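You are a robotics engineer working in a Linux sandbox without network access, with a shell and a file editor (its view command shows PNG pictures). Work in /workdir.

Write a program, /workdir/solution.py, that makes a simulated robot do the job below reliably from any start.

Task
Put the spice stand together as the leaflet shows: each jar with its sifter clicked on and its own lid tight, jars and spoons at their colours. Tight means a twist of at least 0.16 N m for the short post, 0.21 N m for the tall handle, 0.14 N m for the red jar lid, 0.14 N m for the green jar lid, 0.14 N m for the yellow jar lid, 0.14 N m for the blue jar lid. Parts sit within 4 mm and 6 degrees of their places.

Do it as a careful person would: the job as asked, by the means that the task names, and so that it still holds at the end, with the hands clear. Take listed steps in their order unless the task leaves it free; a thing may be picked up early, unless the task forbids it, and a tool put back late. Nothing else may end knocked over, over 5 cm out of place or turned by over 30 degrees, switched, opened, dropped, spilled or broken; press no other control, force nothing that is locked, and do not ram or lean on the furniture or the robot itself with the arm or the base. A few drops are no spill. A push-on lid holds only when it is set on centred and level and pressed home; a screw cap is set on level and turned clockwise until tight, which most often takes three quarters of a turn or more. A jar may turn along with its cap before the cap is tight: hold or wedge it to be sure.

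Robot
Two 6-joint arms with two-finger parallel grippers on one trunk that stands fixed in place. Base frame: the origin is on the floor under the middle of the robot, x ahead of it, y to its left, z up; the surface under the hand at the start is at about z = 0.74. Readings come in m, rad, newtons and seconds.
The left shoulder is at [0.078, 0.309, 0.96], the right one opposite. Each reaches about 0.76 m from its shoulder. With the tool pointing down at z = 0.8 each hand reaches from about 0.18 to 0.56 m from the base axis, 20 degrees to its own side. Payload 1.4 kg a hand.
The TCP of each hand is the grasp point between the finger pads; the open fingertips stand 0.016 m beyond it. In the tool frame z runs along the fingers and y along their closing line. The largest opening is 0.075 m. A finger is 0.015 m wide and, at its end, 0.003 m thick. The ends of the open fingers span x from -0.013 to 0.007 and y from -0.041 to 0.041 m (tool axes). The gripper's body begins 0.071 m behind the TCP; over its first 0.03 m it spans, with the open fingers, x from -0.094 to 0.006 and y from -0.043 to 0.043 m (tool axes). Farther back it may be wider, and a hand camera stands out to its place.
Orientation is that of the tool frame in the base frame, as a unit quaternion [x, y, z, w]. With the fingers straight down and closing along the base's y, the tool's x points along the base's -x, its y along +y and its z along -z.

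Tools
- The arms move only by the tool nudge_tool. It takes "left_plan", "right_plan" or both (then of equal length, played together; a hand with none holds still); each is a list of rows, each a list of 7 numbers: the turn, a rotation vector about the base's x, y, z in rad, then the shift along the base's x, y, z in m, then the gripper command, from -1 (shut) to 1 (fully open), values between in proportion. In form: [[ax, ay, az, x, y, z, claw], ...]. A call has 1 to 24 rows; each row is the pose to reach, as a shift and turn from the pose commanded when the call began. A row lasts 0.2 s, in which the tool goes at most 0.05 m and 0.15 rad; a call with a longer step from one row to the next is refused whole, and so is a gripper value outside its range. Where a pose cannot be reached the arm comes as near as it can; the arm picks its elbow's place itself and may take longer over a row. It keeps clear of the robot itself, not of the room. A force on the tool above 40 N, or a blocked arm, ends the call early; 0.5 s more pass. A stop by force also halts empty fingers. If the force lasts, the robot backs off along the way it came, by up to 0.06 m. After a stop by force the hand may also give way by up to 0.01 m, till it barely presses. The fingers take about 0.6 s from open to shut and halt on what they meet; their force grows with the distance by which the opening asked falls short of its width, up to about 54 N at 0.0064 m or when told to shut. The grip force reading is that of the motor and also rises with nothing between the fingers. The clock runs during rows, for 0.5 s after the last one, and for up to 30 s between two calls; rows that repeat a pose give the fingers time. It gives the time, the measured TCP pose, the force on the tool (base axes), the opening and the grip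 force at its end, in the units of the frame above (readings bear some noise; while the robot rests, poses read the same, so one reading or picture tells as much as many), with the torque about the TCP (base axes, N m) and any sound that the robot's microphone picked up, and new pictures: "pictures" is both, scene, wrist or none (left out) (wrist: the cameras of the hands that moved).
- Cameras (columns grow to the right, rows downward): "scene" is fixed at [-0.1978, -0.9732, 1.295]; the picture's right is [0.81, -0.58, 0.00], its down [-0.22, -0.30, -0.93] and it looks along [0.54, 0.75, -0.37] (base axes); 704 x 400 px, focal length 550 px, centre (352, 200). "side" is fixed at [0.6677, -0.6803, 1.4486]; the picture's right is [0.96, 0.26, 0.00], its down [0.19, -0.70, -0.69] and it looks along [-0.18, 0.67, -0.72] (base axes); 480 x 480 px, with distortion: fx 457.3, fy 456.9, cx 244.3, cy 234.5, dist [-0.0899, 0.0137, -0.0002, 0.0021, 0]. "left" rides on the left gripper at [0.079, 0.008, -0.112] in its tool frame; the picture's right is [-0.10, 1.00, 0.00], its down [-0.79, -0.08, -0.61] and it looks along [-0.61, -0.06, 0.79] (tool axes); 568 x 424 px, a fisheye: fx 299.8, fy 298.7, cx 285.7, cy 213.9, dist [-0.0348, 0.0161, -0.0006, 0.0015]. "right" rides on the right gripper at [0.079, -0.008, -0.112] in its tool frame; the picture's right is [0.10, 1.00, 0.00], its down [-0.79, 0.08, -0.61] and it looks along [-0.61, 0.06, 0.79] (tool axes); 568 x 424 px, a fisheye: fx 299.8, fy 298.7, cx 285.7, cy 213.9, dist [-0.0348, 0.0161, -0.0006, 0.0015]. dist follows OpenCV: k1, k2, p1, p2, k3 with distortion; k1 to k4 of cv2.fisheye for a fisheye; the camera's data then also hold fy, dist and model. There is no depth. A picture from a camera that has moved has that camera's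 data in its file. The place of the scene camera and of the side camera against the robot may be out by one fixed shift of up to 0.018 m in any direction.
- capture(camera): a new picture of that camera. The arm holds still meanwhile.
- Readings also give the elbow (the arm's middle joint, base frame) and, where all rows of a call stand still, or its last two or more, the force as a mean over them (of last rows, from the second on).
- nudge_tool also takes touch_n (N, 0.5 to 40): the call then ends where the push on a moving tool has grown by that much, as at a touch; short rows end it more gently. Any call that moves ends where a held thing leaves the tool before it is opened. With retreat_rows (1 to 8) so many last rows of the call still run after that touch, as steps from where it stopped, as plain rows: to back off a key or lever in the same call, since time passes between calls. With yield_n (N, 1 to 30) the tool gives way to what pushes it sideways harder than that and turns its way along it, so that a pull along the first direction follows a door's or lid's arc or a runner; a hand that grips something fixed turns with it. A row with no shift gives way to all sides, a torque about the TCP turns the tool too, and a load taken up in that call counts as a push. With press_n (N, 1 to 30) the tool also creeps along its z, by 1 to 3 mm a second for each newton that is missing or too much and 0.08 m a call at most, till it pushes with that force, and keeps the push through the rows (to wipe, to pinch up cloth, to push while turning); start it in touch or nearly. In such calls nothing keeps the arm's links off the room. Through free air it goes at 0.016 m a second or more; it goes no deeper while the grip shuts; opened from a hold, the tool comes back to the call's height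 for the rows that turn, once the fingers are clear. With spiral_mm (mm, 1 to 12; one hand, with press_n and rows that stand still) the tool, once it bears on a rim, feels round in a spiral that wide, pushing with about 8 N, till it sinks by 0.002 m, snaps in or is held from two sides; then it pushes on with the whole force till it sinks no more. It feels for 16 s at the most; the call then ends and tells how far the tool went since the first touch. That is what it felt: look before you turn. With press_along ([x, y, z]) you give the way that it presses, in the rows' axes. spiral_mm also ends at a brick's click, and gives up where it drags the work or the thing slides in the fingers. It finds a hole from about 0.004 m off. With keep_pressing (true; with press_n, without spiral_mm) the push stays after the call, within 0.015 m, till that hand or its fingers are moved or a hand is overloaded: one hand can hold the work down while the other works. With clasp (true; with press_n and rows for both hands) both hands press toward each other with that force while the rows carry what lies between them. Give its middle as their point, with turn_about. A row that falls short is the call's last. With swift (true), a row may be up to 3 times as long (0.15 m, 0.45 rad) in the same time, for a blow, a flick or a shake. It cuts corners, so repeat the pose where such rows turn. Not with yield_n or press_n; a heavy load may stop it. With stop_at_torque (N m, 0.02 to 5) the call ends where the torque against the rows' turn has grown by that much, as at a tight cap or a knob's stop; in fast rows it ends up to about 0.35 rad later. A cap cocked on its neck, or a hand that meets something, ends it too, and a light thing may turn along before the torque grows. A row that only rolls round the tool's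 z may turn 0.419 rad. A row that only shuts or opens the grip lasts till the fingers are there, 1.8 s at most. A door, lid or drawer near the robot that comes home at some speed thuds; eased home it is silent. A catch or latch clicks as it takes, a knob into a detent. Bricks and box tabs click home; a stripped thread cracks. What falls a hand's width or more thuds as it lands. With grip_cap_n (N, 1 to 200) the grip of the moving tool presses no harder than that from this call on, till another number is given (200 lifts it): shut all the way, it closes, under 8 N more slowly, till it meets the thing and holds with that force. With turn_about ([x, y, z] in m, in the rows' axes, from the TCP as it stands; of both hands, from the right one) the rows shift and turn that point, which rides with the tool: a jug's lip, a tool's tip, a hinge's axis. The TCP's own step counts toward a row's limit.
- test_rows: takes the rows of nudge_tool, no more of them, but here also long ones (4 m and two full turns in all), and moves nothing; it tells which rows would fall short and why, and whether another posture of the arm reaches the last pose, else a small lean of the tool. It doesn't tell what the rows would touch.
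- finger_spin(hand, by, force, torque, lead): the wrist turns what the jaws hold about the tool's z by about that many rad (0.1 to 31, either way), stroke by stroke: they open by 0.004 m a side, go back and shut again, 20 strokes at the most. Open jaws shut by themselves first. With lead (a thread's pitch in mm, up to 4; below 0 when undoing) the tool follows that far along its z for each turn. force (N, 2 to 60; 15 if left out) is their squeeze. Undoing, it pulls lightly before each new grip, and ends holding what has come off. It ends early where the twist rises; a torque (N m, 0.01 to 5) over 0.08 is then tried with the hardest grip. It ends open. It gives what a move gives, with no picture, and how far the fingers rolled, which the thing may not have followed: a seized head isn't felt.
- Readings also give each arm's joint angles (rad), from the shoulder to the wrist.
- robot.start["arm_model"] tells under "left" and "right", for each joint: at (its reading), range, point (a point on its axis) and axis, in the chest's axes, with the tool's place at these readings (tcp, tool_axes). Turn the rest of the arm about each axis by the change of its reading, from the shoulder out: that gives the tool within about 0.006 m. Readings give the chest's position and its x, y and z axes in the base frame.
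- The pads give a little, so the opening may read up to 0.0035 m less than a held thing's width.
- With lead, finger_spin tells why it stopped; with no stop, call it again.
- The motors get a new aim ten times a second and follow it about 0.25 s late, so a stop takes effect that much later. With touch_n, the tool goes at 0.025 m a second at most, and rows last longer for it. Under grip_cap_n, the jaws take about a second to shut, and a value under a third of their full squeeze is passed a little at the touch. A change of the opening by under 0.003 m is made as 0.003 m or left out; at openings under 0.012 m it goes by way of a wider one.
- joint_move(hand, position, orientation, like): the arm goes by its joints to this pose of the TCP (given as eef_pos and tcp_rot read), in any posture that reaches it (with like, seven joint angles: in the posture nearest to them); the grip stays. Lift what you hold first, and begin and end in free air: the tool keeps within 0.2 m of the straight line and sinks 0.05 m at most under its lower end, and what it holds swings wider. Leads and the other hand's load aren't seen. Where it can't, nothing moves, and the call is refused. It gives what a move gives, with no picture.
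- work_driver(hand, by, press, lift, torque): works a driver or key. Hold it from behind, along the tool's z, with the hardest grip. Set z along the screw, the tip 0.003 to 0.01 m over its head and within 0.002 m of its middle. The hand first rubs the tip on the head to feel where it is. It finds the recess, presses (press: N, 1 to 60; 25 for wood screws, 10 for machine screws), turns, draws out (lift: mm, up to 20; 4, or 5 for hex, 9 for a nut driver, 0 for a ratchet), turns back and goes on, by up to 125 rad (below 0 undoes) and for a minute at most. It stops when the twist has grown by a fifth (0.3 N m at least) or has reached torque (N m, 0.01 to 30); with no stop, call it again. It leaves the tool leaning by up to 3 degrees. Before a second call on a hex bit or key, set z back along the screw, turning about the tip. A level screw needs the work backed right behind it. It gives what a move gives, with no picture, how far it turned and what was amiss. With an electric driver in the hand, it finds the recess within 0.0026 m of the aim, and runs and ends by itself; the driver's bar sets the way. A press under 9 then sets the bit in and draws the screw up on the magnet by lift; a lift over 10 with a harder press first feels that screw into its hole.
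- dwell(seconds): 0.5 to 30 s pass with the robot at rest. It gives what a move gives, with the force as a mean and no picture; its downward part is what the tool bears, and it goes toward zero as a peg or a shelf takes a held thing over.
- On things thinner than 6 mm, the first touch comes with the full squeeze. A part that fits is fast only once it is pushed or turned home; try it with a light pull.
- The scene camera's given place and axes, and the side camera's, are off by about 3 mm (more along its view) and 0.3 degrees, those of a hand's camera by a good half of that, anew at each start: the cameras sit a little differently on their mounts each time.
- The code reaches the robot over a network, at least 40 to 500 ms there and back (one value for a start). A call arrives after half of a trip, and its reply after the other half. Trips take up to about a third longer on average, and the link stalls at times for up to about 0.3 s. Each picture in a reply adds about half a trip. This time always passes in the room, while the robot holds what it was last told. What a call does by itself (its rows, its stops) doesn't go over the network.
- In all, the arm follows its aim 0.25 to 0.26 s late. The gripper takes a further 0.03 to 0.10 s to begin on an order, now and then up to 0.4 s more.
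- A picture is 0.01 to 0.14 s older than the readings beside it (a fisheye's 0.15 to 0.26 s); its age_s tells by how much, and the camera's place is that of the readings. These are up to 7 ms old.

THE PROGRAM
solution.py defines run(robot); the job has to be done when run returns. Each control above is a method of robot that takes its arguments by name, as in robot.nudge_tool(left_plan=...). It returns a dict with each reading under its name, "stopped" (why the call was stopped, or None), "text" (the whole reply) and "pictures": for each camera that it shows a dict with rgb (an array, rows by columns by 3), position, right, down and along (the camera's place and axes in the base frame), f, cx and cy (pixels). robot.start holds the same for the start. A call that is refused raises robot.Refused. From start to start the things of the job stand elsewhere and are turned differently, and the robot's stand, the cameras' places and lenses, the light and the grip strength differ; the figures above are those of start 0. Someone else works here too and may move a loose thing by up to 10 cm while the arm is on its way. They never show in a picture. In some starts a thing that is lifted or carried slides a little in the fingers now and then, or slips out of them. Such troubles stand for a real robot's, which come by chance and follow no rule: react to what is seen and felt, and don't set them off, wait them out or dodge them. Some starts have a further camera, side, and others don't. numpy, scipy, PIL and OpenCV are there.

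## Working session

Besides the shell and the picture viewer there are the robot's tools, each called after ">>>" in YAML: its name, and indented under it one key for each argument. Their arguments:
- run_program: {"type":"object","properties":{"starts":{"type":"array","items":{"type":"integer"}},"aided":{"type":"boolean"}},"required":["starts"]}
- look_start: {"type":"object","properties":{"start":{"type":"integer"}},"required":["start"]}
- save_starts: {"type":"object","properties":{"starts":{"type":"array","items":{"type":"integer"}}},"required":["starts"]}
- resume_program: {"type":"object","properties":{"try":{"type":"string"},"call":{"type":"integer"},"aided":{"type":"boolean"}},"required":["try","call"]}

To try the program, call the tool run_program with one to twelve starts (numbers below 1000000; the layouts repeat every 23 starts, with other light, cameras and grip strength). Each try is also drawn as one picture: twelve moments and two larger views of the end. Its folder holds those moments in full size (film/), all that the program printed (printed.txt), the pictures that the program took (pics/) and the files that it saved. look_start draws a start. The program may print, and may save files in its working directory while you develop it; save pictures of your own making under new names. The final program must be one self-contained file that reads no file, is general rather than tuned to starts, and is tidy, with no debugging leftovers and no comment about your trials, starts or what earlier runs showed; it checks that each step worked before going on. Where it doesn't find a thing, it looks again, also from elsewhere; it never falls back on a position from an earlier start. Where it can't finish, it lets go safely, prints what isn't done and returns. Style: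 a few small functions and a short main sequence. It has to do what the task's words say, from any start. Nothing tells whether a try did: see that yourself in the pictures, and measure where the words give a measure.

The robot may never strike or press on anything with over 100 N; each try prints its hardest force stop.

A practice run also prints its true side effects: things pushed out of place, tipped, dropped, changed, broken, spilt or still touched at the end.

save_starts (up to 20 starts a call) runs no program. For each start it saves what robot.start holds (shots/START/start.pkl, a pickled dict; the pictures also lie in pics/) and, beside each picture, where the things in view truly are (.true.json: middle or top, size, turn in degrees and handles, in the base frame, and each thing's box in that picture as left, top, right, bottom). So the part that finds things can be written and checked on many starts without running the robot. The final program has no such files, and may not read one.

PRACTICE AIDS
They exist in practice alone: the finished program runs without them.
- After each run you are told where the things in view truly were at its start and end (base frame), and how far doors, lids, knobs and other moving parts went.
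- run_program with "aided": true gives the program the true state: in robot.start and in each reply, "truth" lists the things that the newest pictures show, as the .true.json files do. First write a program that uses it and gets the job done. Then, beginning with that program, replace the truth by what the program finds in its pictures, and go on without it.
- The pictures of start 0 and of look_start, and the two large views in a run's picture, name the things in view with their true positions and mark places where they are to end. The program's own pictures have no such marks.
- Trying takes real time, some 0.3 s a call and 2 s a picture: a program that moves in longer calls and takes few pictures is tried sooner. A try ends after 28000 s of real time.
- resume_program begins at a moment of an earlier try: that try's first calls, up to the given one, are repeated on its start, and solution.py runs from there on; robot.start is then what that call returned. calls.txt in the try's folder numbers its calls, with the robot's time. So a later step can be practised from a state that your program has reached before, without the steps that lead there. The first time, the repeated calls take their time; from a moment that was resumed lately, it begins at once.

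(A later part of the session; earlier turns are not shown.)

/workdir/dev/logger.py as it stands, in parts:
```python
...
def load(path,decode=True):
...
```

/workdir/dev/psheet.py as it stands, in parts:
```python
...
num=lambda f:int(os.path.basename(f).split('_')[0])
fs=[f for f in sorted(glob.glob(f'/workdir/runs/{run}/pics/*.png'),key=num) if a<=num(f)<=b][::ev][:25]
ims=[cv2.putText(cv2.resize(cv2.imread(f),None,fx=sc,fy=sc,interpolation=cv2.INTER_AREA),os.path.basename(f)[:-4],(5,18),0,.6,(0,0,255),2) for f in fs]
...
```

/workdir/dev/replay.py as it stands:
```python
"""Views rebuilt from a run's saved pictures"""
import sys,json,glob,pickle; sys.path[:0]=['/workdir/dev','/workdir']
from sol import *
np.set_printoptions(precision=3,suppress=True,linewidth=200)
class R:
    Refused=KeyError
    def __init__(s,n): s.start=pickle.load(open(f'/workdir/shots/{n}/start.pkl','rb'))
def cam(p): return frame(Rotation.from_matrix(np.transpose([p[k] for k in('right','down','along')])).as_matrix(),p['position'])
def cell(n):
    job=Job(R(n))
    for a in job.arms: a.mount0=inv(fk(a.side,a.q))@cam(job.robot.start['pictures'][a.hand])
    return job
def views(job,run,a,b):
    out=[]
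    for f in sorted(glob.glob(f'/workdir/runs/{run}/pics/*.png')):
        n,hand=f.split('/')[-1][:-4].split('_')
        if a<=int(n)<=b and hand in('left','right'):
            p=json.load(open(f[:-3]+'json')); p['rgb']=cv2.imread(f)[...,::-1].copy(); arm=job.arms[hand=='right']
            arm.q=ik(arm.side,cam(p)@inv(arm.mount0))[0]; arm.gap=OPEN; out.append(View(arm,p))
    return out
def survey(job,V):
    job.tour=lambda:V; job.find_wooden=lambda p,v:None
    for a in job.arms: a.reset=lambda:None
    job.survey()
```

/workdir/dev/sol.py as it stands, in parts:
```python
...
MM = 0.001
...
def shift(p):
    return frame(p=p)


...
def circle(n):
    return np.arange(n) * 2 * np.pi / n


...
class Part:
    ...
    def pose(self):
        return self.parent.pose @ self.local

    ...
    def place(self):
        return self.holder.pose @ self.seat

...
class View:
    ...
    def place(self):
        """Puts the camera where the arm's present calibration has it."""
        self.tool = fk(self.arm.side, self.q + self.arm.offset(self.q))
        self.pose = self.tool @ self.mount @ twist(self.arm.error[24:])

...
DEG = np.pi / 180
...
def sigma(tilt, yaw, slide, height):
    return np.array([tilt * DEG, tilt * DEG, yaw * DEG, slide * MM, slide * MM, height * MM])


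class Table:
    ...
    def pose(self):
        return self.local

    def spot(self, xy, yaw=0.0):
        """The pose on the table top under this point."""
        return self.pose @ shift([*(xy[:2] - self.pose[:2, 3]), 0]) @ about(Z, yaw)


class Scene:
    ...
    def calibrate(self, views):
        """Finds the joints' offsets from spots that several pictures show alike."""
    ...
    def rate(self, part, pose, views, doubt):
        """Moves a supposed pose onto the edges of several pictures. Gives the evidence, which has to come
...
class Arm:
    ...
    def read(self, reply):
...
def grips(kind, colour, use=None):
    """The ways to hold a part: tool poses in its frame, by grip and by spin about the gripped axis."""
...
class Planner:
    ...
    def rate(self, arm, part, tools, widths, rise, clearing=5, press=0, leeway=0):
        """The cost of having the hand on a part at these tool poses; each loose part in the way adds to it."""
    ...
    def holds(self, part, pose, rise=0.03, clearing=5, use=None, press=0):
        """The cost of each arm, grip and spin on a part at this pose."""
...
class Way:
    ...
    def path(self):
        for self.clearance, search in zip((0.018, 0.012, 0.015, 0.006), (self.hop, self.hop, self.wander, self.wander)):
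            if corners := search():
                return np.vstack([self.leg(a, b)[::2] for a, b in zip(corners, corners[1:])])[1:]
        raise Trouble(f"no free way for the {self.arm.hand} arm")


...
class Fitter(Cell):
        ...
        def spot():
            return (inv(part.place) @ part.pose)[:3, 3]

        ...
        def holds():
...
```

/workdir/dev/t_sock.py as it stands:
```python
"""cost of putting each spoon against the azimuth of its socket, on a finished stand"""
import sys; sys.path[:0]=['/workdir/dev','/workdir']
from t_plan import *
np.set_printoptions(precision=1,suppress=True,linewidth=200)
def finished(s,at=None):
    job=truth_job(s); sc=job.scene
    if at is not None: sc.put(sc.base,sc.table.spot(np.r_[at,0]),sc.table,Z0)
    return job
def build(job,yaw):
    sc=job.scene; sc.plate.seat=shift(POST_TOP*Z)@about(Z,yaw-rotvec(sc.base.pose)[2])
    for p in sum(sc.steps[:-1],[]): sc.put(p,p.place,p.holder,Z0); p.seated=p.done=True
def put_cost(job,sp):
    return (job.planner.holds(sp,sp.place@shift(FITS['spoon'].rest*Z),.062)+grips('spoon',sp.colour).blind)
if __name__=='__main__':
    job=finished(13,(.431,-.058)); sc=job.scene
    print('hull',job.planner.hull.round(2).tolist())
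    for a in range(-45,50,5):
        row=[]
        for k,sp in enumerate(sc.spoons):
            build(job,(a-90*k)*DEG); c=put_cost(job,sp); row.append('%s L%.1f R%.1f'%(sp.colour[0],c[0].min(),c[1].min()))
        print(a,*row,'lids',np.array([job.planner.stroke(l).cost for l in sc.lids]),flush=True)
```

View /workdir/pics/sheet.jpg

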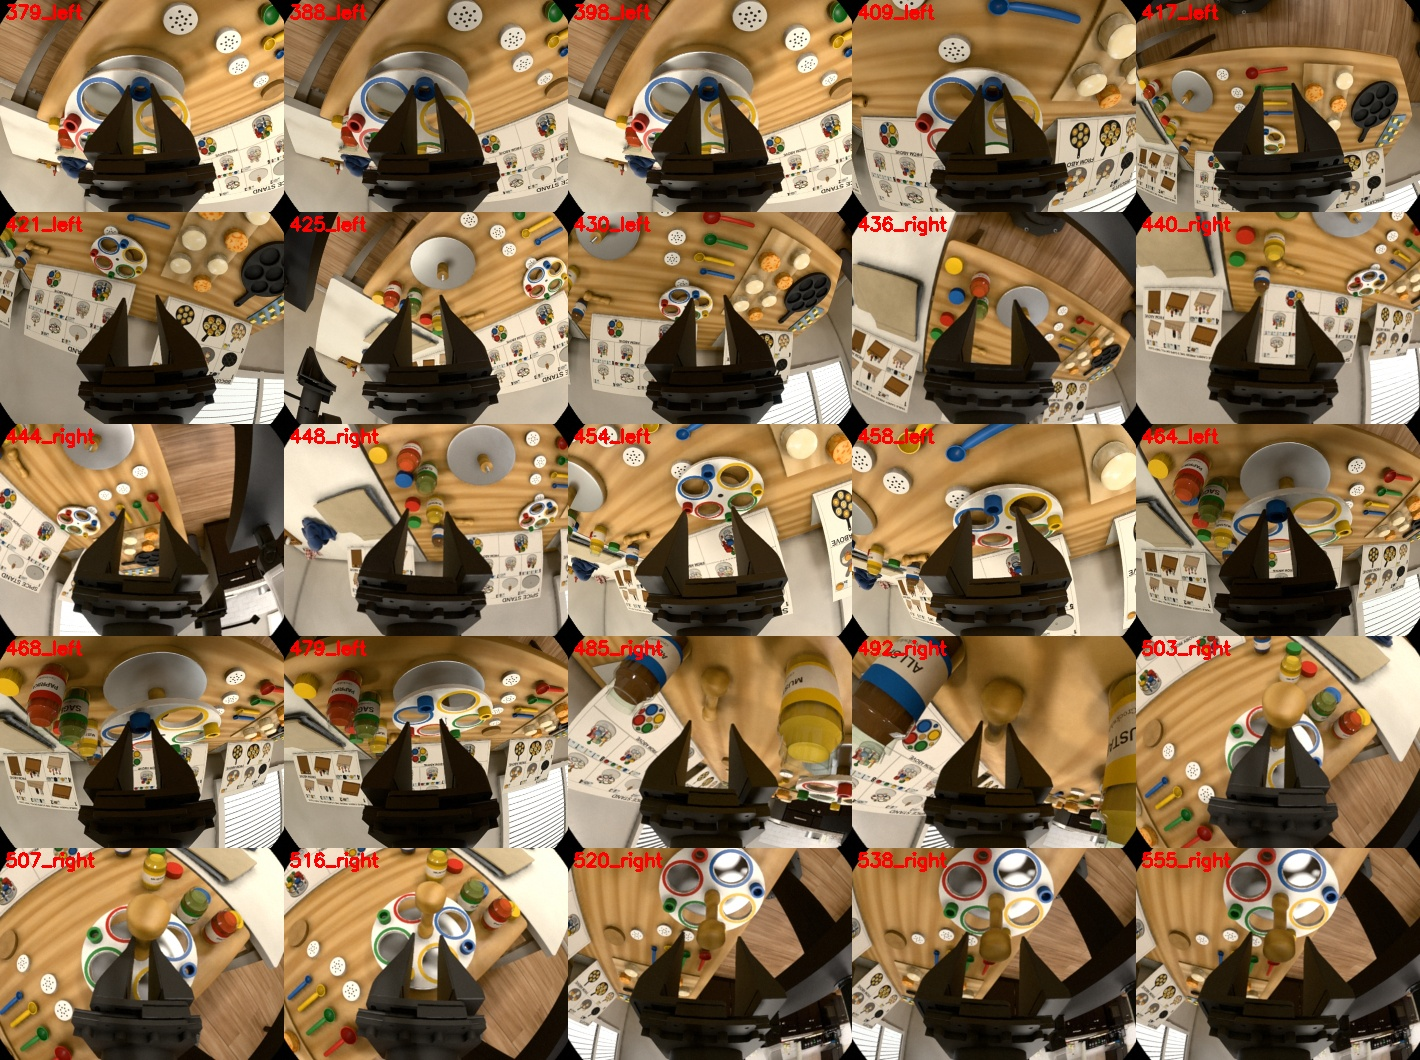

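```bash
cd /workdir; cat src/d_scene.py | sed -n 1,330p; ls shots | tr '\n' ' '
```

```text
# ---------------------------------------------------------------- what the robot knows

DEG = np.pi / 180
ARM_SPREAD = np.r_[np.array([0.5, 0.7, 0.7, 1.3, 1.4, 3]) * DEG,      # joint offsets
                   np.array([0, 1, 1, 5, 5, 0]) * DEG,                # sag per metre of lever
                   np.array([3, 2.5, 4, 2, 1, 0.5]) * DEG,            # drift per radian as the elbow straightens
                   np.array([0.1, 0.1, 0.1, 0.2, 0.2, 0.25]) * DEG,   # what differs from posture to posture
                   np.full(3, 0.25 * DEG), np.full(3, 1.5 * MM)]      # the camera on its mount
CLUES = {"base": [("white", 45, BASE_TOP * Z, 3)],      # shade, size of its patch, where it is on the part, tries
         "plate": [("blue", 22, HOLES["blue"] + PLATE_TOP * Z, 6)],
         "lid": [(None, 14, 20 * MM * Z, 4)],
         "sifter": [("white", 11, 9 * MM * Z, 6)],
         "jar": [(None, 16, 55 * MM * Z, 4)],
         "spoon": [(None, 12, 65 * MM * Z, 4)],
         "handle": [("wood", 14, 48 * MM * Z, 12)],
         "post": [("wood", 11, 25 * MM * Z, 14), ("white", 5, 50 * MM * Z, 6)]}
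CELL = 4 * MM
GRID = np.stack(np.meshgrid(np.arange(0.1, 0.9, CELL), np.arange(-0.6, 0.6, CELL), [0], indexing="ij"), -1)[:, :, 0]


def cells(points):
    """Columns and rows of points in the GRID."""
    return np.rint((points - GRID[0, 0])[..., 1::-1] / CELL).astype(np.int32)


def around(point, radius):
    """The area of the GRID about a point."""
    return norm((GRID - point)[..., :2]) < radius


def sigma(tilt, yaw, slide, height):
    return np.array([tilt * DEG, tilt * DEG, yaw * DEG, slide * MM, slide * MM, height * MM])


class Table:
    parent, slot = None, slice(0, 6)

    def __init__(self):
        self.local = shift([0.5, 0, TABLE])

    @property
    def pose(self):
        return self.local

    def spot(self, xy, yaw=0.0):
        """The pose on the table top under this point."""
        return self.pose @ shift([*(xy[:2] - self.pose[:2, 3]), 0]) @ about(Z, yaw)


class Scene:
    """The arms' calibration and the poses of all parts, kept by one Kalman filter."""

    def __init__(self, arms):
        self.arms, self.table = arms, Table()
        self.base, self.plate, self.post, self.handle = (Part(k) for k in ("base", "plate", "post", "handle"))
        self.jars, self.lids, self.spoons = ([Part(k, c) for c in COLOURS] for k in ("jar", "lid", "spoon"))
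        self.sifters = [Part("sifter") for _ in COLOURS]
        self.all = [self.base, self.plate, *self.lids, *self.jars, *self.spoons, *self.sifters, self.handle, self.post]
        self.steps = [[self.post], [self.plate], [self.handle], self.jars, self.sifters, self.lids, self.spoons]
        seats = [(self.post, self.base, BASE_TOP * Z), (self.plate, self.post, POST_TOP * Z),
                 (self.handle, self.post, (POST_TOP + PLATE_TOP) * Z)]
        for c, jar, sifter, lid, spoon in zip(COLOURS, *self.steps[3:]):
            seats += [(jar, self.plate, HOLES[c] - POST_TOP * Z), (spoon, self.plate, SOCKETS[c] - POST_TOP * Z),
                      (sifter, jar, SIFTER_FOOT * Z), (lid, jar, LID_FOOT * Z)]
        for part, holder, place in seats:
            part.holder, part.seat = holder, shift(place)
        for k, arm in enumerate(arms):
            arm.slot = slice(6 + 30 * k, 36 + 30 * k)
        for k, part in enumerate(self.all):
            part.slot = slice(66 + 6 * k, 72 + 6 * k)
        self.spread = np.diag(np.r_[sigma(0.05, 1, 10, 2), ARM_SPREAD, ARM_SPREAD, np.zeros(6 * len(self.all))] ** 2)

    @property
    def known(self):
        return [part for part in self.all if part.found]

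    def put(self, part, pose, parent, doubt, at=None):
        """Says where a part is and what it rests on or is held by."""
        part.parent, part.local, part.lost = parent, inv(parent.pose) @ pose, False
        self.spread[part.slot] = self.spread[:, part.slot] = 0
        self.loosen(part, doubt, at)

    def loosen(self, part, doubt, at=None):
        """Allows for a motion of the part, given in the frame at."""
        root = adjoint(inv(part.pose) @ (shift(part.middle) if at is None else at)) * doubt
        self.spread[part.slot, part.slot] += root @ root.T

    def jostle(self, part):
        """Allows for the play of a seated part and of all that bears it, after it has been pushed on."""
        plays = {"jar": sigma(0.3, 0, 1.2, 0), "plate": sigma(0.1, 2, 0.3, 0), "base": sigma(0, 0, 0.5, 0)}
        if part.seated:
            self.loosen(part, sigma(0.2, 0, 0.05, 0.7))
        while (part := part.holder) and part.found:
            self.loosen(part, plays.get(part.kind, np.zeros(6)))

    def influence(self, thing):
        """How the filter's state moves a part or a hand, in the base frame."""
        S = np.zeros((6, len(self.spread)))
        if thing in self.arms:
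            S[:, thing.slot][:, :24] = screws(thing.side, thing.q) @ thing.slack(thing.q)
        elif thing:
            S = self.influence(thing.parent)
            S[:, thing.slot] = adjoint(thing.pose)
        return S

    def seen_from(self, view, part):
        """How the filter's state moves a part against the camera, in the part's frame."""
        S, arm = self.influence(part), view.arm
        S[:, arm.slot] -= np.c_[screws(arm.side, view.q) @ arm.slack(view.q), adjoint(view.pose)]
        S = adjoint(inv(part.pose)) @ S
        S[2] *= not part.round
        return S

    def correct(self, H, miss, noise):
        gain = np.linalg.solve(H @ self.spread @ H.T + noise, H @ self.spread).T
        step = gain @ miss
        self.spread -= gain @ H @ self.spread
        self.spread = (self.spread + self.spread.T) / 2
        for arm in self.arms:
            arm.error = arm.error + step[arm.slot]
        for thing in self.known + [self.table]:
            thing.local = thing.local @ twist(step[thing.slot])

    def rods(self, but=None):
        return np.vstack([np.zeros((0, 9))] + [part.rods() for part in self.known if part is not but])

    def measure(self, view, part, enough=0.5):
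        """Fits one part to a picture. Gives the share of its edges that were found, or None if that tells nothing."""
        S, others = self.seen_from(view, part), self.rods(but=part)
        spread, step = S @ self.spread @ S.T, np.zeros(6)
        for narrow in (1, 0.2, 0):
            outline = Outline(view, part, part.pose @ twist(step), others)
            if len(outline) < 14:
                return None
            if narrow:
                step = step + best_step([outline], spread * narrow)
        offset, found = outline.edges()
        J = np.einsum("mi,mij->mj", outline.normal, outline.slope)
        miss, sight = offset + J @ step, apply(inv(part.pose), view.pose[:3, 3])
        scale = view.focal[0] / norm(sight) * MM
        same = 4 if part.parent in self.arms else 1     # a held part shows the same errors in each picture
        shared = np.c_[np.full(len(J), 0.3 + 0.12 * scale), 0.25 * outline.normal, 0.003 * same * J[:, 3:] @ sight,
                       J @ adjoint(shift(part.height / 2 * Z)) * sigma(0.25 * same, 0.2 * same, 0.12, 0.12)]
        model, trust = J @ spread @ J.T + shared @ shared.T, found * 1.0
        for width in (2.0, 1.2, 0.9, 0.9):
            noise = (0.6 + 0.15 * scale) ** 2 / (trust + 1e-6)
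            left = noise * np.linalg.solve(model + np.diag(noise), miss)
            trust = found / (1 + (left / width / (0.8 + 0.15 * scale)) ** 2) ** 2
        support = (trust > 0.3).mean()
        if support >= enough:
            self.correct(J @ S, miss, shared @ shared.T + np.diag(noise))
            view.place()
        elif outline.share < 0.4:
            return None
        return support

    def absorb(self, view, first=None):
        """Takes in all that a picture shows. Gives, for each part in sight, the share of its edges found."""
        arm = view.arm
        fade, local = arm.fade(view.q), arm.slot.start + np.arange(18, 24)
        self.spread[local] *= fade
        self.spread[:, local] *= fade
        self.spread[local, local] += ARM_SPREAD[18:24] ** 2 * (1.1 - fade ** 2)
        arm.error[18:24] *= fade
        arm.seen_at = view.q
        view.place()
        support = {}
        for part in sorted(self.known, key=lambda p: (p.kind in ("post", "handle", "jar"), p is first)):
            if norm(part.middle - view.pose[:3, 3]) < 0.5:
                share = self.measure(view, part)
                if part in (first, self.base, self.plate) and share is not None and share < 0.5:
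                    share = self.catch(view, part)
                if share is not None:
                    support[part] = share
        if self.plate.seated and self.plate in support:
            support[self.base] = max(support.get(self.base, 0), support[self.plate])
        return support

    def catch(self, view, part):
        """Fits a part that may have shifted more than was allowed for. A mounted plate shifts with the base."""
        mover = self.base if part is self.plate and part.seated else part
        free = mover.parent is not self.table or not mover.round
        for doubt, enough in ((sigma(1.5 * free, 3, 1.5, free), 0.5), (sigma(5 * free, 10, 4, 3 * free), 0.55)):
            spread = self.spread.copy()
            self.loosen(mover, doubt)
            if (share := self.measure(view, part, enough) or 0) >= enough:
                return share
            self.spread = spread
        return self.measure(view, part, 0.36)

    def calibrate(self, views):
        """Finds the joints' offsets from spots that several pictures show alike."""
        sift, features, pairs = cv2.SIFT_create(500, contrastThreshold=0.03), [], []
        for view in views:
            grey = cv2.cvtColor(view.rgb, cv2.COLOR_RGB2GRAY)
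            bright = cv2.erode((cv2.blur(grey, (7, 7)) > 60).astype(np.uint8), np.ones((5, 5)))
            bright[int(0.75 * len(grey)):] = 0
            spots, looks = sift.detectAndCompute(grey, bright)
            if len(spots) > 10:
                rays = view.rays(np.array([s.pt for s in spots]) - 0.25)
                pairs += [(views.index(view), k, *rays[a.queryIdx], *others[a.trainIdx])
                          for k, others, their in features for a, b in cv2.BFMatcher().knnMatch(looks, their, 2)
                          if a.distance < 0.7 * b.distance]
                features.append((views.index(view), rays, looks))
        pairs = np.array(pairs)
        scale = np.tile(ARM_SPREAD * np.repeat([1, 1, 0, 0, 1], 6), 2)
        free = np.flatnonzero(scale)

        def misses(x):
            for arm, error in zip(self.arms, (np.eye(60)[:, free] @ x * scale).reshape(2, 30)):
                arm.error = error
            for view in views:
                view.place()
            A, B = np.array([view.pose for view in views])[pairs[:, :2].T.astype(int)]
            a, b = (np.einsum("nij,nj->ni", T[:, :3, :3], pairs[:, k:k + 3]) for T, k in ((A, 2), (B, 5)))
            line = unit(A[:, :3, 3] - B[:, :3, 3])
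            return (np.cross(a, b) * line).sum(1) / np.hypot(norm(np.cross(line, a)), norm(np.cross(line, b)))

        x = np.zeros(len(free))
        for width in (0.06, 0.03, 0.015, 0.008, 0.005, 0.004):
            miss = misses(x)
            J = np.transpose([(misses(x + 0.01 * step) - miss) * 100 for step in np.eye(len(x))])
            weight = 1 / (1 + (miss / width) ** 2) ** 2
            weight *= 60 / weight.sum() / 0.003 ** 2
            spread = np.linalg.inv(J.T * weight @ J + np.eye(len(x)))
            x = x - spread @ (J.T * weight @ miss + x)
        misses(x)
        self.spread[np.ix_(free + 6, free + 6)] = spread * np.outer(scale[free], scale[free])

    def clues(self, part, views, area, shade, size, height, count):
        """The likeliest places for a patch of this shade, in a top view made from all pictures."""
        points = GRID + height * Z
        total, seen = np.zeros((2, *GRID.shape[:2]), np.float32)
        for view in views:
            picture = view.shades[..., SHADES.index(shade)].astype(np.float32) / 255
            if shade == "wood":
                picture = cv2.erode(picture, np.ones((5, 5))) * norm(view.edges[1].astype(np.float32)) / 127
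            free = (view.shades[..., SHADES.index("lit")] > 200).astype(np.uint8)
            free[int(0.62 * len(free)):] = 0
            for other in self.known:
                if other is not part:
                    hull = cv2.convexHull(view.pixels(apply(other.pose, other.shape.skin)).astype(np.int32))
                    cv2.fillConvexPoly(free, hull, 0)
            pixels = view.pixels(points).astype(np.float32)
            free = cv2.remap(cv2.erode(free, np.ones((7, 7))), pixels, None, cv2.INTER_NEAREST)
            weight = (norm(points - view.pose[:3, 3]) / 0.3) ** -3 * free
            total += weight * cv2.remap(picture, pixels, None, cv2.INTER_LINEAR)
            seen += weight
        top = total / (seen + 0.1)
        heat = cv2.GaussianBlur(top, (0, 0), size / 4) - (0.8 + 1 / size) * cv2.GaussianBlur(top, (0, 0), size / 1.8)
        heat[~area], places = -1, []
        for _ in range(count):
            places.append(points.reshape(-1, 3)[heat.argmax()])
            heat[norm(points - places[-1]) < max(2.2 * size, 25) * MM] = -1
        return places

    def rate(self, part, pose, views, doubt):
        """Moves a supposed pose onto the edges of several pictures. Gives the evidence, which has to come
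        from all sides of the part, and the better pose."""
        others = self.rods(but=part)
        outlines = [o for o in (Outline(view, part, pose, others, 40) for view in views) if len(o) > 8]
        if not outlines:
            return 0.0, pose
        root = adjoint(inv(pose) @ shift(apply(pose, part.height / 2 * Z))) * doubt
        root[2] *= not part.round
        step = best_step(outlines, root @ root.T)
        evidence = np.concatenate([o.match(step[None], 1)[0] for o in outlines])
        rows = np.vstack([o.rows for o in outlines])
        sides = (rows[:, 1] > 0) + 2 * np.minimum(rows[:, 2] / part.height * 3, 2).astype(int) * (pose[2, 2] < 0.7)
        counts = np.bincount(sides)
        means = np.maximum(np.bincount(sides, evidence) + 0.3, 0.3) / (counts + 4)
        return np.exp(np.average(np.log(means), weights=np.minimum(counts, 12))), pose @ twist(step)

    def guesses(self, part, views, area, rest):
        """Rough fits of a part in this rest at all likely places, each with the views that show it best."""
        lying = rest[2, 2] < 0.7
        for shade, size, mark, count in CLUES[part.kind]:
            mark = apply(rest, mark)
            height = self.table.pose[2, 3] + mark[2]
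            for place in self.clues(part, views, area, shade or part.colour, size, height, count):
                near = sorted((v for v in views if v.shows(place[None] + 0.01 * Z, self.rods(but=part))[0]),
                              key=lambda v: norm(v.pose[:3, 3] - place))[:5]
                slide = 18 if lying and part.height > 0.08 else min(size, 13)
                for yaw in circle(12 if lying or not part.round else 1):
                    pose = self.table.spot(place, yaw) @ shift(mark * [-1, -1, 0]) @ rest
                    yield *self.rate(part, pose, near[:3], sigma(0, 10, slide, 0)), near

    def find(self, part, views, area, ruled_out=()):
        """Searches the pictures for a loose part within an area of the GRID. Gives the evidence and the pose."""
        def merit(guess):
            evidence, pose, _ = guess
            new = all(norm(apply(pose, part.height / 2 * Z) - place) > 0.03 for place in ruled_out)
            return evidence * (new and not (part.wooden and self.overlaps(part, pose)))

        found = [guess for rest in part.attitudes() for guess in self.guesses(part, views, area, rest)]
        for doubt, keep in ((sigma(0, 6, 6, 0), 16), (sigma(0, 3, 2, 0), 8), (sigma(0, 1, 1, 0), 3)):
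            doubt = doubt + sigma(3, 0, 0, 2) * (part.kind == "plate")
            found = sorted(found, key=merit, reverse=True)[:keep]
            found = [(*self.rate(part, self.settled(part, pose), near, doubt), near) for _, pose, near in found]
        evidence, pose, _ = max(found, key=merit)
        return evidence, self.settled(part, pose)

    def overlaps(self, part, pose):
        """Whether a part at this pose would reach into another."""
        skin = apply(pose, part.shape.skin)
        return any(other.distance(skin).min() < -5 * MM for other in self.known
                   if other is not part and norm(other.middle - skin[0]) < other.reach + 2 * part.reach)

    def best_fit(self, part, poses, views, doubts):
        """Moves supposed poses onto the edges of the pictures, in ever smaller steps. Gives the likeliest."""
        for doubt in doubts:
            evidence, poses = zip(*(self.rate(part, pose, views, doubt) for pose in poses))
        return poses[np.argmax(evidence)]

    def settled(self, part, pose):
        """The nearest pose in which a loose part rests on the table."""
        if part.kind == "plate":
            return pose
        axis = pose[:3, 2]
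        spot = self.table.spot(apply(pose, part.height / 2 * Z), np.arctan2(-axis[1], -axis[0]))
        return spot @ part.rest(axis[2] < 0.7)
0 1 10 100 103 104 105 106 107 11 110 113 12 120 13 14 15 16 17 18 19 2 20 21 22 23 24 25 26 27 28 29 3 30 31 32 33 34 35 36 37 38 39 4 5 6 69 7 72 74 75 77 78 79 8 85 86 88 89 9 91 93 94 96 99 
```

```bash
cd /workdir; cat > dev/t_yaw.py <<'EOF'
"""the plate's turn in single pictures of a run (arms uncalibrated)"""
from replay import *
run=sys.argv[1]; xy=np.array(eval(sys.argv[2])); job=cell(13); sc=job.scene
V=views(job,run,3,50); sc.calibrate(V)
for n in map(int,sys.argv[3:]):
    for v in views(job,run,n,n):
        v.place(); poses=[sc.table.spot(np.r_[xy,0],y)@shift(56*MM*Z) for y in circle(12)]
        for d in (sigma(1,12,10,3),sigma(1,5,4,2),sigma(1,2,2,1)):
            e,poses=zip(*(sc.rate(sc.plate,p,[v],d) for p in poses))
        k=np.argmax(e); print(n,'%.2f'%e[k],'green at %.0f'%np.degrees(np.arctan2(poses[k][1,0],poses[k][0,0])),poses[k][:3,3])
EOF
cd dev; python3 t_yaw.py 059_start151 "(.431,-.058)" 379 388 468 479 516 520 538 555 $(seq 556 700)
```

```text
379 0.09 green at -143 [ 0.416 -0.053  0.796]
388 0.16 green at -61 [ 0.419 -0.051  0.801]
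468 0.08 green at 34 [ 0.432 -0.05   0.797]
479 0.49 green at 32 [ 0.432 -0.057  0.793]
516 0.40 green at 31 [ 0.428 -0.06   0.793]
520 0.45 green at 31 [ 0.43  -0.059  0.791]
538 0.47 green at 31 [ 0.43  -0.061  0.79 ]
555 0.43 green at 32 [ 0.429 -0.06   0.79 ]
566 0.45 green at 31 [ 0.429 -0.06   0.792]
577 0.46 green at 31 [ 0.43  -0.06   0.791]
592 0.52 green at 32 [ 0.429 -0.059  0.791]
608 0.47 green at 31 [ 0.43  -0.06   0.791]
616 0.46 green at 31 [ 0.429 -0.061  0.791]
631 0.45 green at 31 [ 0.43  -0.06   0.791]
647 0.46 green at 31 [ 0.43  -0.062  0.792]
659 0.52 green at -0 [ 0.426 -0.057  0.791]
662 0.46 green at -2 [ 0.426 -0.061  0.79 ]
664 0.34 green at 0 [ 0.426 -0.05   0.793]
666 0.00 green at 2 [ 0.423 -0.052  0.797]
668 0.52 green at -0 [ 0.425 -0.054  0.793]
670 0.54 green at -1 [ 0.423 -0.051  0.796]
672 0.54 green at -1 [ 0.428 -0.053  0.792]
675 0.57 green at 1 [ 0.428 -0.055  0.792]
677 0.30 green at -1 [ 0.426 -0.05   0.796]
681 0.39 green at 1 [ 0.423 -0.059  0.791]
683 0.39 green at -1 [ 0.424 -0.063  0.792]
685 0.57 green at -2 [ 0.424 -0.059  0.793]
687 0.54 green at -1 [ 0.426 -0.06   0.792]
689 0.52 green at -1 [ 0.423 -0.057  0.793]
691 0.57 green at -1 [ 0.423 -0.058  0.792]
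694 0.56 green at -0 [ 0.426 -0.061  0.792]
696 0.53 green at -1 [ 0.426 -0.058  0.788]
698 0.61 green at -1 [ 0.426 -0.063  0.793]
700 0.56 green at -0 [ 0.423 -0.066  0.791]
```

```bash
cd /workdir; cat > dev/last_stroke.py <<'EOF'
import sys,glob,re,pickle
sys.path[:0]=['/workdir/dev']
import numpy as np
kind=sys.argv[1]
for f in sorted(sum([glob.glob(f'/workdir/runs/{r}_*/log.txt') for r in sys.argv[2:]],[])):
    L=open(f).read().split('\n')
    ends=[k for k,l in enumerate(L) if l.endswith('DONE '+kind)]
    if not ends: continue
    e=ends[0]; g=max(k for k in range(e) if ' grip ' in L[k])
    tq=[l.split('axis ')[1]+('s' if 'robot:' in L[k-1] else '') for k,l in enumerate(L) if g<k<e and 'axis' in l and 'push' in l]
    cks=sorted(glob.glob(f[:-7]+'ck_[0-9][0-9][0-9][0-9].pkl')); n=int(L[e][1:].split()[0]); out=''
    later=[c for c in cks if int(c[-8:-4])>=n]
    if len(later)>1 and kind=='handle':
        job=pickle.load(open(later[1],'rb'))[0]; p=job.scene.plate
        before=[c for c in cks if int(c[-8:-4])<n][-1]; q=pickle.load(open(before,'rb'))[0].scene.plate
        y=lambda p:np.degrees(np.arctan2(p.pose[1,0],p.pose[0,0]))
        out='plate %.0f turned %.0f at %s'%(y(q)%90,(y(p)-y(q)+180)%360-180,p.pose[:2,3].round(2))
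    print(f.split('/')[-2],out,*tq)
EOF
python3 dev/last_stroke.py handle 041 046 049 053
```

```text
041_start69 plate 51 turned -12 at [ 0.45 -0.07] 0.09 0.44 0.28 0.32
041_start72 plate 27 turned -5 at [ 0.42 -0.04] 0.01 0.43 0.31 0.38
041_start74 plate 67 turned -8 at [0.42 0.03] 0.09 0.38 0.43 0.34
041_start75 plate 62 turned -2 at [0.42 0.03] 0.11 0.67 0.41 0.36
041_start77 plate 52 turned 0 at [ 0.45 -0.07] 0.11 0.52 0.37 0.34
041_start78 plate 43 turned 1 at [ 0.45 -0.1 ] 0.14 0.35 0.08 0.02s 0.35 0.43
041_start79 plate 50 turned 3 at [ 0.45 -0.06] 0.09 -0.03s 0.27 0.33
041_start85 plate 65 turned -13 at [0.35 0.01] 0.06 0.88 0.48 0.39
041_start86 plate 69 turned -3 at [ 0.39 -0.08] 0.02 -0.02s 0.21 0.28 0.69 0.35 0.26 0.77 0.42 0.37
041_start88 plate 29 turned -9 at [ 0.42 -0.03] 0.06 0.75 0.23 0.28 -0.02s 0.25 0.37
041_start89 plate 25 turned -7 at [ 0.43 -0.05] 0.11 0.72 0.34 0.44
041_start91 plate 53 turned -4 at [ 0.36 -0.1 ] 0.10 0.03s 0.06 0.47 0.44 0.39
046_start100 plate 52 turned -3 at [ 0.45 -0.07] 0.11 0.90 0.46 0.50
046_start103 plate 61 turned -8 at [0.43 0.07] 0.04 0.75 0.49 0.66
046_start104 plate 60 turned -15 at [0.42 0.04] 0.06 0.72 0.41 0.64
046_start105 plate 46 turned -5 at [ 0.44 -0.06] 0.28 0.30 -0.02s 0.33 0.32
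046_start107 plate 66 turned -1 at [0.43 0.03] 0.06 0.70 0.51 0.75
046_start110 plate 45 turned -11 at [ 0.46 -0.11] 0.07 0.49 0.47 0.63
046_start113 plate 36 turned 0 at [ 0.43 -0.05] 0.04 0.47 0.39 0.44
046_start93 plate 50 turned -4 at [ 0.46 -0.1 ] 0.06 0.44 0.36 0.46
046_start94 plate 47 turned -5 at [ 0.45 -0.07] 0.07 0.56 0.38 0.49
046_start96 plate 54 turned -6 at [0.42 0.03] 0.24 0.21 -0.04s 0.30 0.37
046_start99 plate 54 turned -3 at [0.42 0.03] 0.10 0.63 0.47 0.51
049_start115 plate 49 turned 0 at [ 0.45 -0.07] 0.09 0.51 0.49 0.52
049_start118 plate 44 turned 3 at [ 0.42 -0.04] 0.08 0.02s 0.27 0.35 0.39 0.45
049_start120 plate 52 turned -1 at [0.42 0.03] 0.11 0.39 0.44 0.48
049_start121 plate 62 turned -0 at [0.43 0.03] 0.10 -0.02s 0.36 0.38 0.38 0.39
049_start124 plate 54 turned -10 at [ 0.47 -0.09] 0.06 0.60 0.58 0.78
049_start126 plate 59 turned -20 at [0.43 0.07] 0.14 0.48 0.42 0.36 0.58
049_start129 plate 33 turned -5 at [ 0.41 -0.02] 0.14 0.71 0.62 0.65
049_start131 plate 35 turned -0 at [0.34 0.01] 0.09 0.56 0.41 0.46
049_start132 plate 66 turned -29 at [ 0.38 -0.08] 0.11 0.74 0.51 0.49
049_start134 plate 49 turned 0 at [ 0.42 -0.04] 0.02 0.55 0.52 0.58
049_start135 plate 24 turned -4 at [ 0.43 -0.05] 0.04 0.98 0.66 0.61
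049_start137 plate 64 turned 0 at [ 0.36 -0.1 ] 0.06 0.00s 0.30 0.32 0.40 0.33
053_start138 plate 51 turned -17 at [ 0.44 -0.06] 0.08 0.78 0.57 0.47
053_start139 plate 50 turned -8 at [ 0.46 -0.09] 0.08 0.80 0.59 0.63
053_start140 plate 51 turned -2 at [ 0.45 -0.07] 0.05 0.39 0.43 0.46
053_start141 plate 35 turned -7 at [ 0.42 -0.04] 0.05 0.45 0.47 0.49
053_start143 plate 61 turned -0 at [0.42 0.04] 0.03 0.74 0.58 0.60
053_start144 plate 63 turned -0 at [0.43 0.03] 0.11 -0.01s 0.47 0.52
053_start145 plate 36 turned 0 at [0.41 0.02] 0.09 0.50 0.51 0.48
053_start146 plate 46 turned -2 at [ 0.45 -0.07] 0.05 0.39 0.39 0.40
053_start147 plate 48 turned 0 at [ 0.45 -0.1 ] 0.04 0.46 0.49 0.45
053_start148 plate 55 turned -0 at [ 0.43 -0.02] -0.02 -0.00s 0.36 0.36 0.52
053_start149 plate 60 turned -9 at [0.44 0.07] 0.09 0.74 0.51 0.56
```

```bash
cd /workdir; grep -B2 "was stopped" runs/04[1-9]_*/log.txt runs/05[0-8]_*/log.txt | grep -v "^--" | grep "robot:\|TROUBLE" | cut -c1-260 | head -60; echo; cat runs/04[1-9]_*/log.txt runs/05[0-8]_*/log.txt | grep "robot:" | sed 's/.*robot://; s/[0-9.]\+/N/g' | cut -c1-150 | sort | uniq -c | sort -rn | head -20
```

```text
runs/041_start69/log.txt-[339 852s]   robot: stopped in row 5 (right hand): the held thing left the tool; the commanded pose is now the measured one
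runs/041_start69/log.txt:[340 853s] TROUBLE the right arm was stopped
runs/041_start79/log.txt-[844 1761s]   robot: stopped in row 5 (right hand): the held thing left the tool; the commanded pose is now the measured one
runs/041_start79/log.txt:[845 1762s] TROUBLE the right arm was stopped
runs/041_start85/log.txt-[97 240s]   robot:  right hand out of reach, approached as far as the arm can: row 1 (row 1: the arm would meet the robot's body; short by 0.009 m and 0.0 rad)
runs/041_start85/log.txt:[98 241s] TROUBLE the right arm was stopped
runs/041_start85/log.txt-[143 337s]   robot: stopped in row 5 (left hand): the held thing left the tool; the commanded pose is now the measured one
runs/041_start85/log.txt:[144 338s] TROUBLE the left arm was stopped
runs/041_start85/log.txt-[688 1366s]   robot:  right hand out of reach, approached as far as the arm can: row 1 (row 1: the arm can't take that pose from this posture; short by 0.008 m and 0.017 rad)
runs/041_start85/log.txt:[689 1367s] TROUBLE the right arm was stopped
runs/046_start100/log.txt-[630 1240s]   robot: stopped in row 5 (right hand): the held thing left the tool; the commanded pose is now the measured one
runs/046_start100/log.txt:[631 1240s] TROUBLE the right arm was stopped
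runs/046_start100/log.txt-[678 1327s]   robot: stopped in row 5 (right hand): the held thing left the tool; the commanded pose is now the measured one
runs/046_start100/log.txt:[679 1328s] TROUBLE the right arm was stopped
runs/049_start120/log.txt-[1407 2871s]   robot:  right hand out of reach, approached as far as the arm can: row 10 (row 10: the arm can't take that pose from this posture; short by 0.008 m and 0.017 rad)
runs/049_start120/log.txt:[1408 2872s] TROUBLE the right arm was stopped
runs/049_start121/log.txt-[668 1578s]   robot: stopped in row 5 (left hand): the held thing left the tool; the commanded pose is now the measured one
runs/049_start121/log.txt:[669 1579s] TROUBLE the left arm was stopped
runs/049_start124/log.txt-[361 797s]   robot: stopped in row 6 (right hand): the held thing left the tool; the commanded pose is now the measured one
runs/049_start124/log.txt:[362 798s] TROUBLE the right arm was stopped
runs/049_start131/log.txt-[97 239s]   robot:  right hand out of reach, approached as far as the arm can: row 1 (row 1: the arm would meet the robot's body; short by 0.007 m and 0.0 rad)
runs/049_start131/log.txt:[98 240s] TROUBLE the right arm was stopped
runs/049_start137/log.txt-[1173 2249s]   robot:  right hand out of reach, approached as far as the arm can: row 2 (row 2: the arm would meet the robot's body; short by 0.003 m and 0.017 rad)
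runs/049_start137/log.txt:[1174 2250s] TROUBLE the right arm was stopped
runs/053_start143/log.txt-[504 1017s]   robot: stopped in row 5 (left hand): the held thing left the tool; the commanded pose is now the measured one
runs/053_start143/log.txt:[505 1018s] TROUBLE the left arm was stopped
runs/053_start143/log.txt-[787 1574s]   robot: stopped in row 5 (right hand): the held thing left the tool; the commanded pose is now the measured one
runs/053_start143/log.txt:[788 1575s] TROUBLE the right arm was stopped
runs/053_start144/log.txt-[597 1292s]   robot: stopped in row 4 (right hand): the held thing left the tool; the commanded pose is now the measured one
runs/053_start144/log.txt:[598 1293s] TROUBLE the right arm was stopped
runs/053_start147/log.txt-[616 1269s]   robot: stopped in row 6 (right hand): the held thing left the tool; the commanded pose is now the measured one
runs/053_start147/log.txt:[617 1270s] TROUBLE the right arm was stopped
runs/053_start148/log.txt-[1352 2883s]   robot:  left hand out of reach, approached as far as the arm can: row 8 (row 8: joint 4 at its end (1 is at the shoulder); short by 0.011 m and 0.0 rad)
runs/053_start148/log.txt:[1353 2884s] TROUBLE the left arm was stopped
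runs/055_start134/log.txt-[248 566s]   robot: stopped in row 8 (left hand): the held thing left the tool; the commanded pose is now the measured one heard: thud
runs/055_start134/log.txt:[249 566s] TROUBLE the left arm was stopped
runs/055_start134/log.txt-[1776 5138s]   robot:  right hand out of reach, approached as far as the arm can: row 21 (row 21: the arm would meet the robot's body; short by 0.005 m and 0.017 rad)
runs/055_start134/log.txt:[1777 5139s] TROUBLE the right arm was stopped
runs/055_start134/log.txt-[1821 5233s]   robot:  right hand out of reach, approached as far as the arm can: row 12 (row 12: the arm would meet the robot's body; short by 0.018 m and 0.122 rad)
runs/055_start134/log.txt:[1822 5234s] TROUBLE the right arm was stopped
runs/055_start134/log.txt-[1977 5661s]   robot:  right hand out of reach, approached as far as the arm can: row 12 (row 12: the arm would meet the robot's body; short by 0.02 m and 0.122 rad)
runs/055_start134/log.txt:[1978 5662s] TROUBLE the right arm was stopped

    248  stopped in row N (right hand): the torque grew by the amount asked; the commanded pose is now the measured one
    184   heard: snap
    122  stopped in row N (left hand): the torque grew by the amount asked; the commanded pose is now the measured one
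     27   the right forearm leant on something, up to N N
     10  stopped in row N (right hand): the held thing left the tool; the commanded pose is now the measured one
      6   right hand out of reach, approached as far as the arm can: row N (row N: the arm would meet the robot's body; short by N m and N rad)
      5  stopped in row N (left hand): the held thing left the tool; the commanded pose is now the measured one
      5   the left forearm leant on something, up to N N
      5   right hand out of reach, approached as far as the arm can: row N (row N: the arm can't take that pose from this posture; short by N m and N rad)
      1  stopped in row N (right hand): the arm was blocked; the commanded pose is now the measured one the right forearm leant on something, up to N N
      1  stopped in row N (left hand): the held thing left the tool; the commanded pose is now the measured one heard: thud
      1   left hand out of reach, approached as far as the arm can: row N (row N: joint N at its end (N is at the shoulder); short by N m and N rad)
```

```bash
cd /workdir; cat > /tmp/t1.py <<'EOF'
import sys; sys.path[:0]=['/workdir/dev','/workdir']
from t_sock import *
for at in ((.431,-.058),(.42,.03),(.46,-.1)):
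  job=finished(13,at); sc=job.scene; sp=sc.spoons[0]; print(at)
  for rest in (15,25,35,42):
    row=[]
    for a in range(-30,35,5):
        build(job,a*DEG); row.append((job.planner.holds(sp,sp.place@shift(rest*MM*Z),.077-rest*MM)+grips('spoon',sp.colour).blind).min())
    print(rest,np.array(row))
EOF
python3 /tmp/t1.py
```

```text
(0.431, -0.058)
15 [1.6 1.7 2.9 4.4 inf inf inf inf inf 1.9 1.6 1.6 1.5]
25 [1.5 1.6 3.3 4.3 inf inf inf inf inf 1.9 1.5 1.5 1.5]
35 [1.9 2.  2.6 2.6 2.6 2.6 2.6 2.6 2.6 2.3 1.9 1.9 1.8]
42 [2.  2.1 2.1 2.1 2.1 2.1 2.1 2.1 2.1 2.1 2.  2.  1.9]
(0.42, 0.03)
15 [1.5 1.6 1.6 1.7 4.4 inf inf inf 4.9 3.6 1.9 1.6 1.6]
25 [1.5 1.5 1.5 1.6 4.3 inf inf inf inf 3.5 1.8 1.5 1.5]
35 [1.9 1.9 1.9 2.  2.6 2.6 2.6 2.6 2.6 2.6 2.2 1.9 1.9]
42 [2.  2.  2.  2.1 2.1 2.1 2.1 2.1 2.1 2.1 2.1 2.  2. ]
(0.46, -0.1)
15 [2.  3.6 4.9 inf inf inf inf inf inf inf 1.8 1.6 1.5]
25 [1.9 3.5 inf inf inf inf inf inf inf inf 1.7 1.5 1.5]
35 [2.3 2.6 2.6 2.6 2.6 2.6 2.6 2.6 2.6 2.6 2.1 1.8 1.8]
42 [2.1 2.1 2.1 2.1 2.1 2.1 2.1 2.1 2.1 2.1 2.1 2.  1.9]
```

```bash
cd /workdir; grep -c "leant" runs/04[1-9]_*/log.txt runs/05[0-8]_*/log.txt | grep -v ":0"; grep -h "leant" runs/05[5-8]_*/log.txt | head -20; for s in $(seq 150 161); do echo -n "$s: "; tail -1 runs/059_start$s/calls.txt | tr '\n' ' '; cat runs/059_start$s/printed.txt | uniq | tr '\n' ';'; echo; done; cat dev/wrapper.py; cat dev/ed.py; cat build.py
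```

```text
runs/041_start88/log.txt:5
runs/053_start139/log.txt:28
150: 1725 3279.7 s nudge_tool The spice stand is put together.;
151: 1911 3809.6 s nudge_tool the plate does not enter its seat;no hand can bring the green spoon to its place;Not done: green spoon;
152: 1590 3534.9 s nudge_tool The spice stand is put together.;
153: 1756 3511.9 s nudge_tool something has been moved;The spice stand is put together.;
154: 1714 3403.7 s nudge_tool the right arm was stopped;the left arm was stopped;The spice stand is put together.;
155: 1652 3353.5 s nudge_tool something has been moved;The spice stand is put together.;
156: 1620 3203.2 s nudge_tool the left arm was stopped;The spice stand is put together.;
157: 1757 3965.9 s nudge_tool The spice stand is put together.;
158: 1655 3539.9 s nudge_tool The spice stand is put together.;
159: 1698 3488.0 s nudge_tool the left arm was stopped;The spice stand is put together.;
160: 1510 3594.1 s nudge_tool The spice stand is put together.;
161: 1738 3812.0 s nudge_tool The spice stand is put together.;
import sys; sys.path.insert(0,'/workdir/dev')
from hook import *
run=quiet(whole)
import glob
def path(f): return f if '/' in f else glob.glob('/workdir/src/'+f+'*')[0]
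def sub(f,a,b):
    f=path(f); s=open(f).read(); assert s.count(a)==1,(f,s.count(a),a); open(f,'w').write(s.replace(a,b))
def cut(f,a,b,new):
    """replace from the start of a up to (not including) b"""
    f=path(f); s=open(f).read(); assert s.count(a)==1,(f,s.count(a),a); i=s.index(a); j=s.index(b,i+1) if b else len(s); open(f,'w').write(s[:i]+new+s[j:])
import glob,sys
text=''.join(open(f).read() for f in sorted(glob.glob('/workdir/src/[a-z]_*.py')))
open('/workdir/dev/sol.py','w').write(text)
if len(sys.argv)>1:
    open('/workdir/solution.py','w').write(text+('' if sys.argv[1]=='final' else '\n\n'+open('/workdir/dev/hook.py').read()+'\n'+open(sys.argv[1]).read()))
```

```bash
cd /workdir; cat > dev/ends.py <<'EOF'
"""ends.py run: the last close picture of each try of a run, and the last scene frame"""
import sys,glob,cv2,numpy as np,os
num=lambda f:int(os.path.basename(f).split('_')[0])
tiles=[]
for d in sorted(glob.glob(f'/workdir/runs/{sys.argv[1]}_*')):
    f=sorted(glob.glob(d+'/pics/*.png'),key=num)[-int(sys.argv[2]) if len(sys.argv)>2 else -1]
    tiles.append(cv2.putText(cv2.resize(cv2.imread(f)[:330,70:500],None,fx=.85,fy=.85,interpolation=cv2.INTER_AREA),d.split('start')[-1],(5,22),0,.8,(0,0,255),2))
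tiles+=[tiles[0]*0]*(-len(tiles)%4)
cv2.imwrite('/workdir/pics/ends.jpg',np.vstack([np.hstack(tiles[i:i+4]) for i in range(0,len(tiles),4)]))
EOF
python3 dev/ends.py 059 3; ls runs/059_start150/film
```

```text
00_0s.png
01_52s.png
02_194s.png
03_304s.png
04_472s.png
05_726s.png
06_1104s.png
07_1364s.png
08_1685s.png
09_2078s.png
10_2833s.png
11_3280s.png
```

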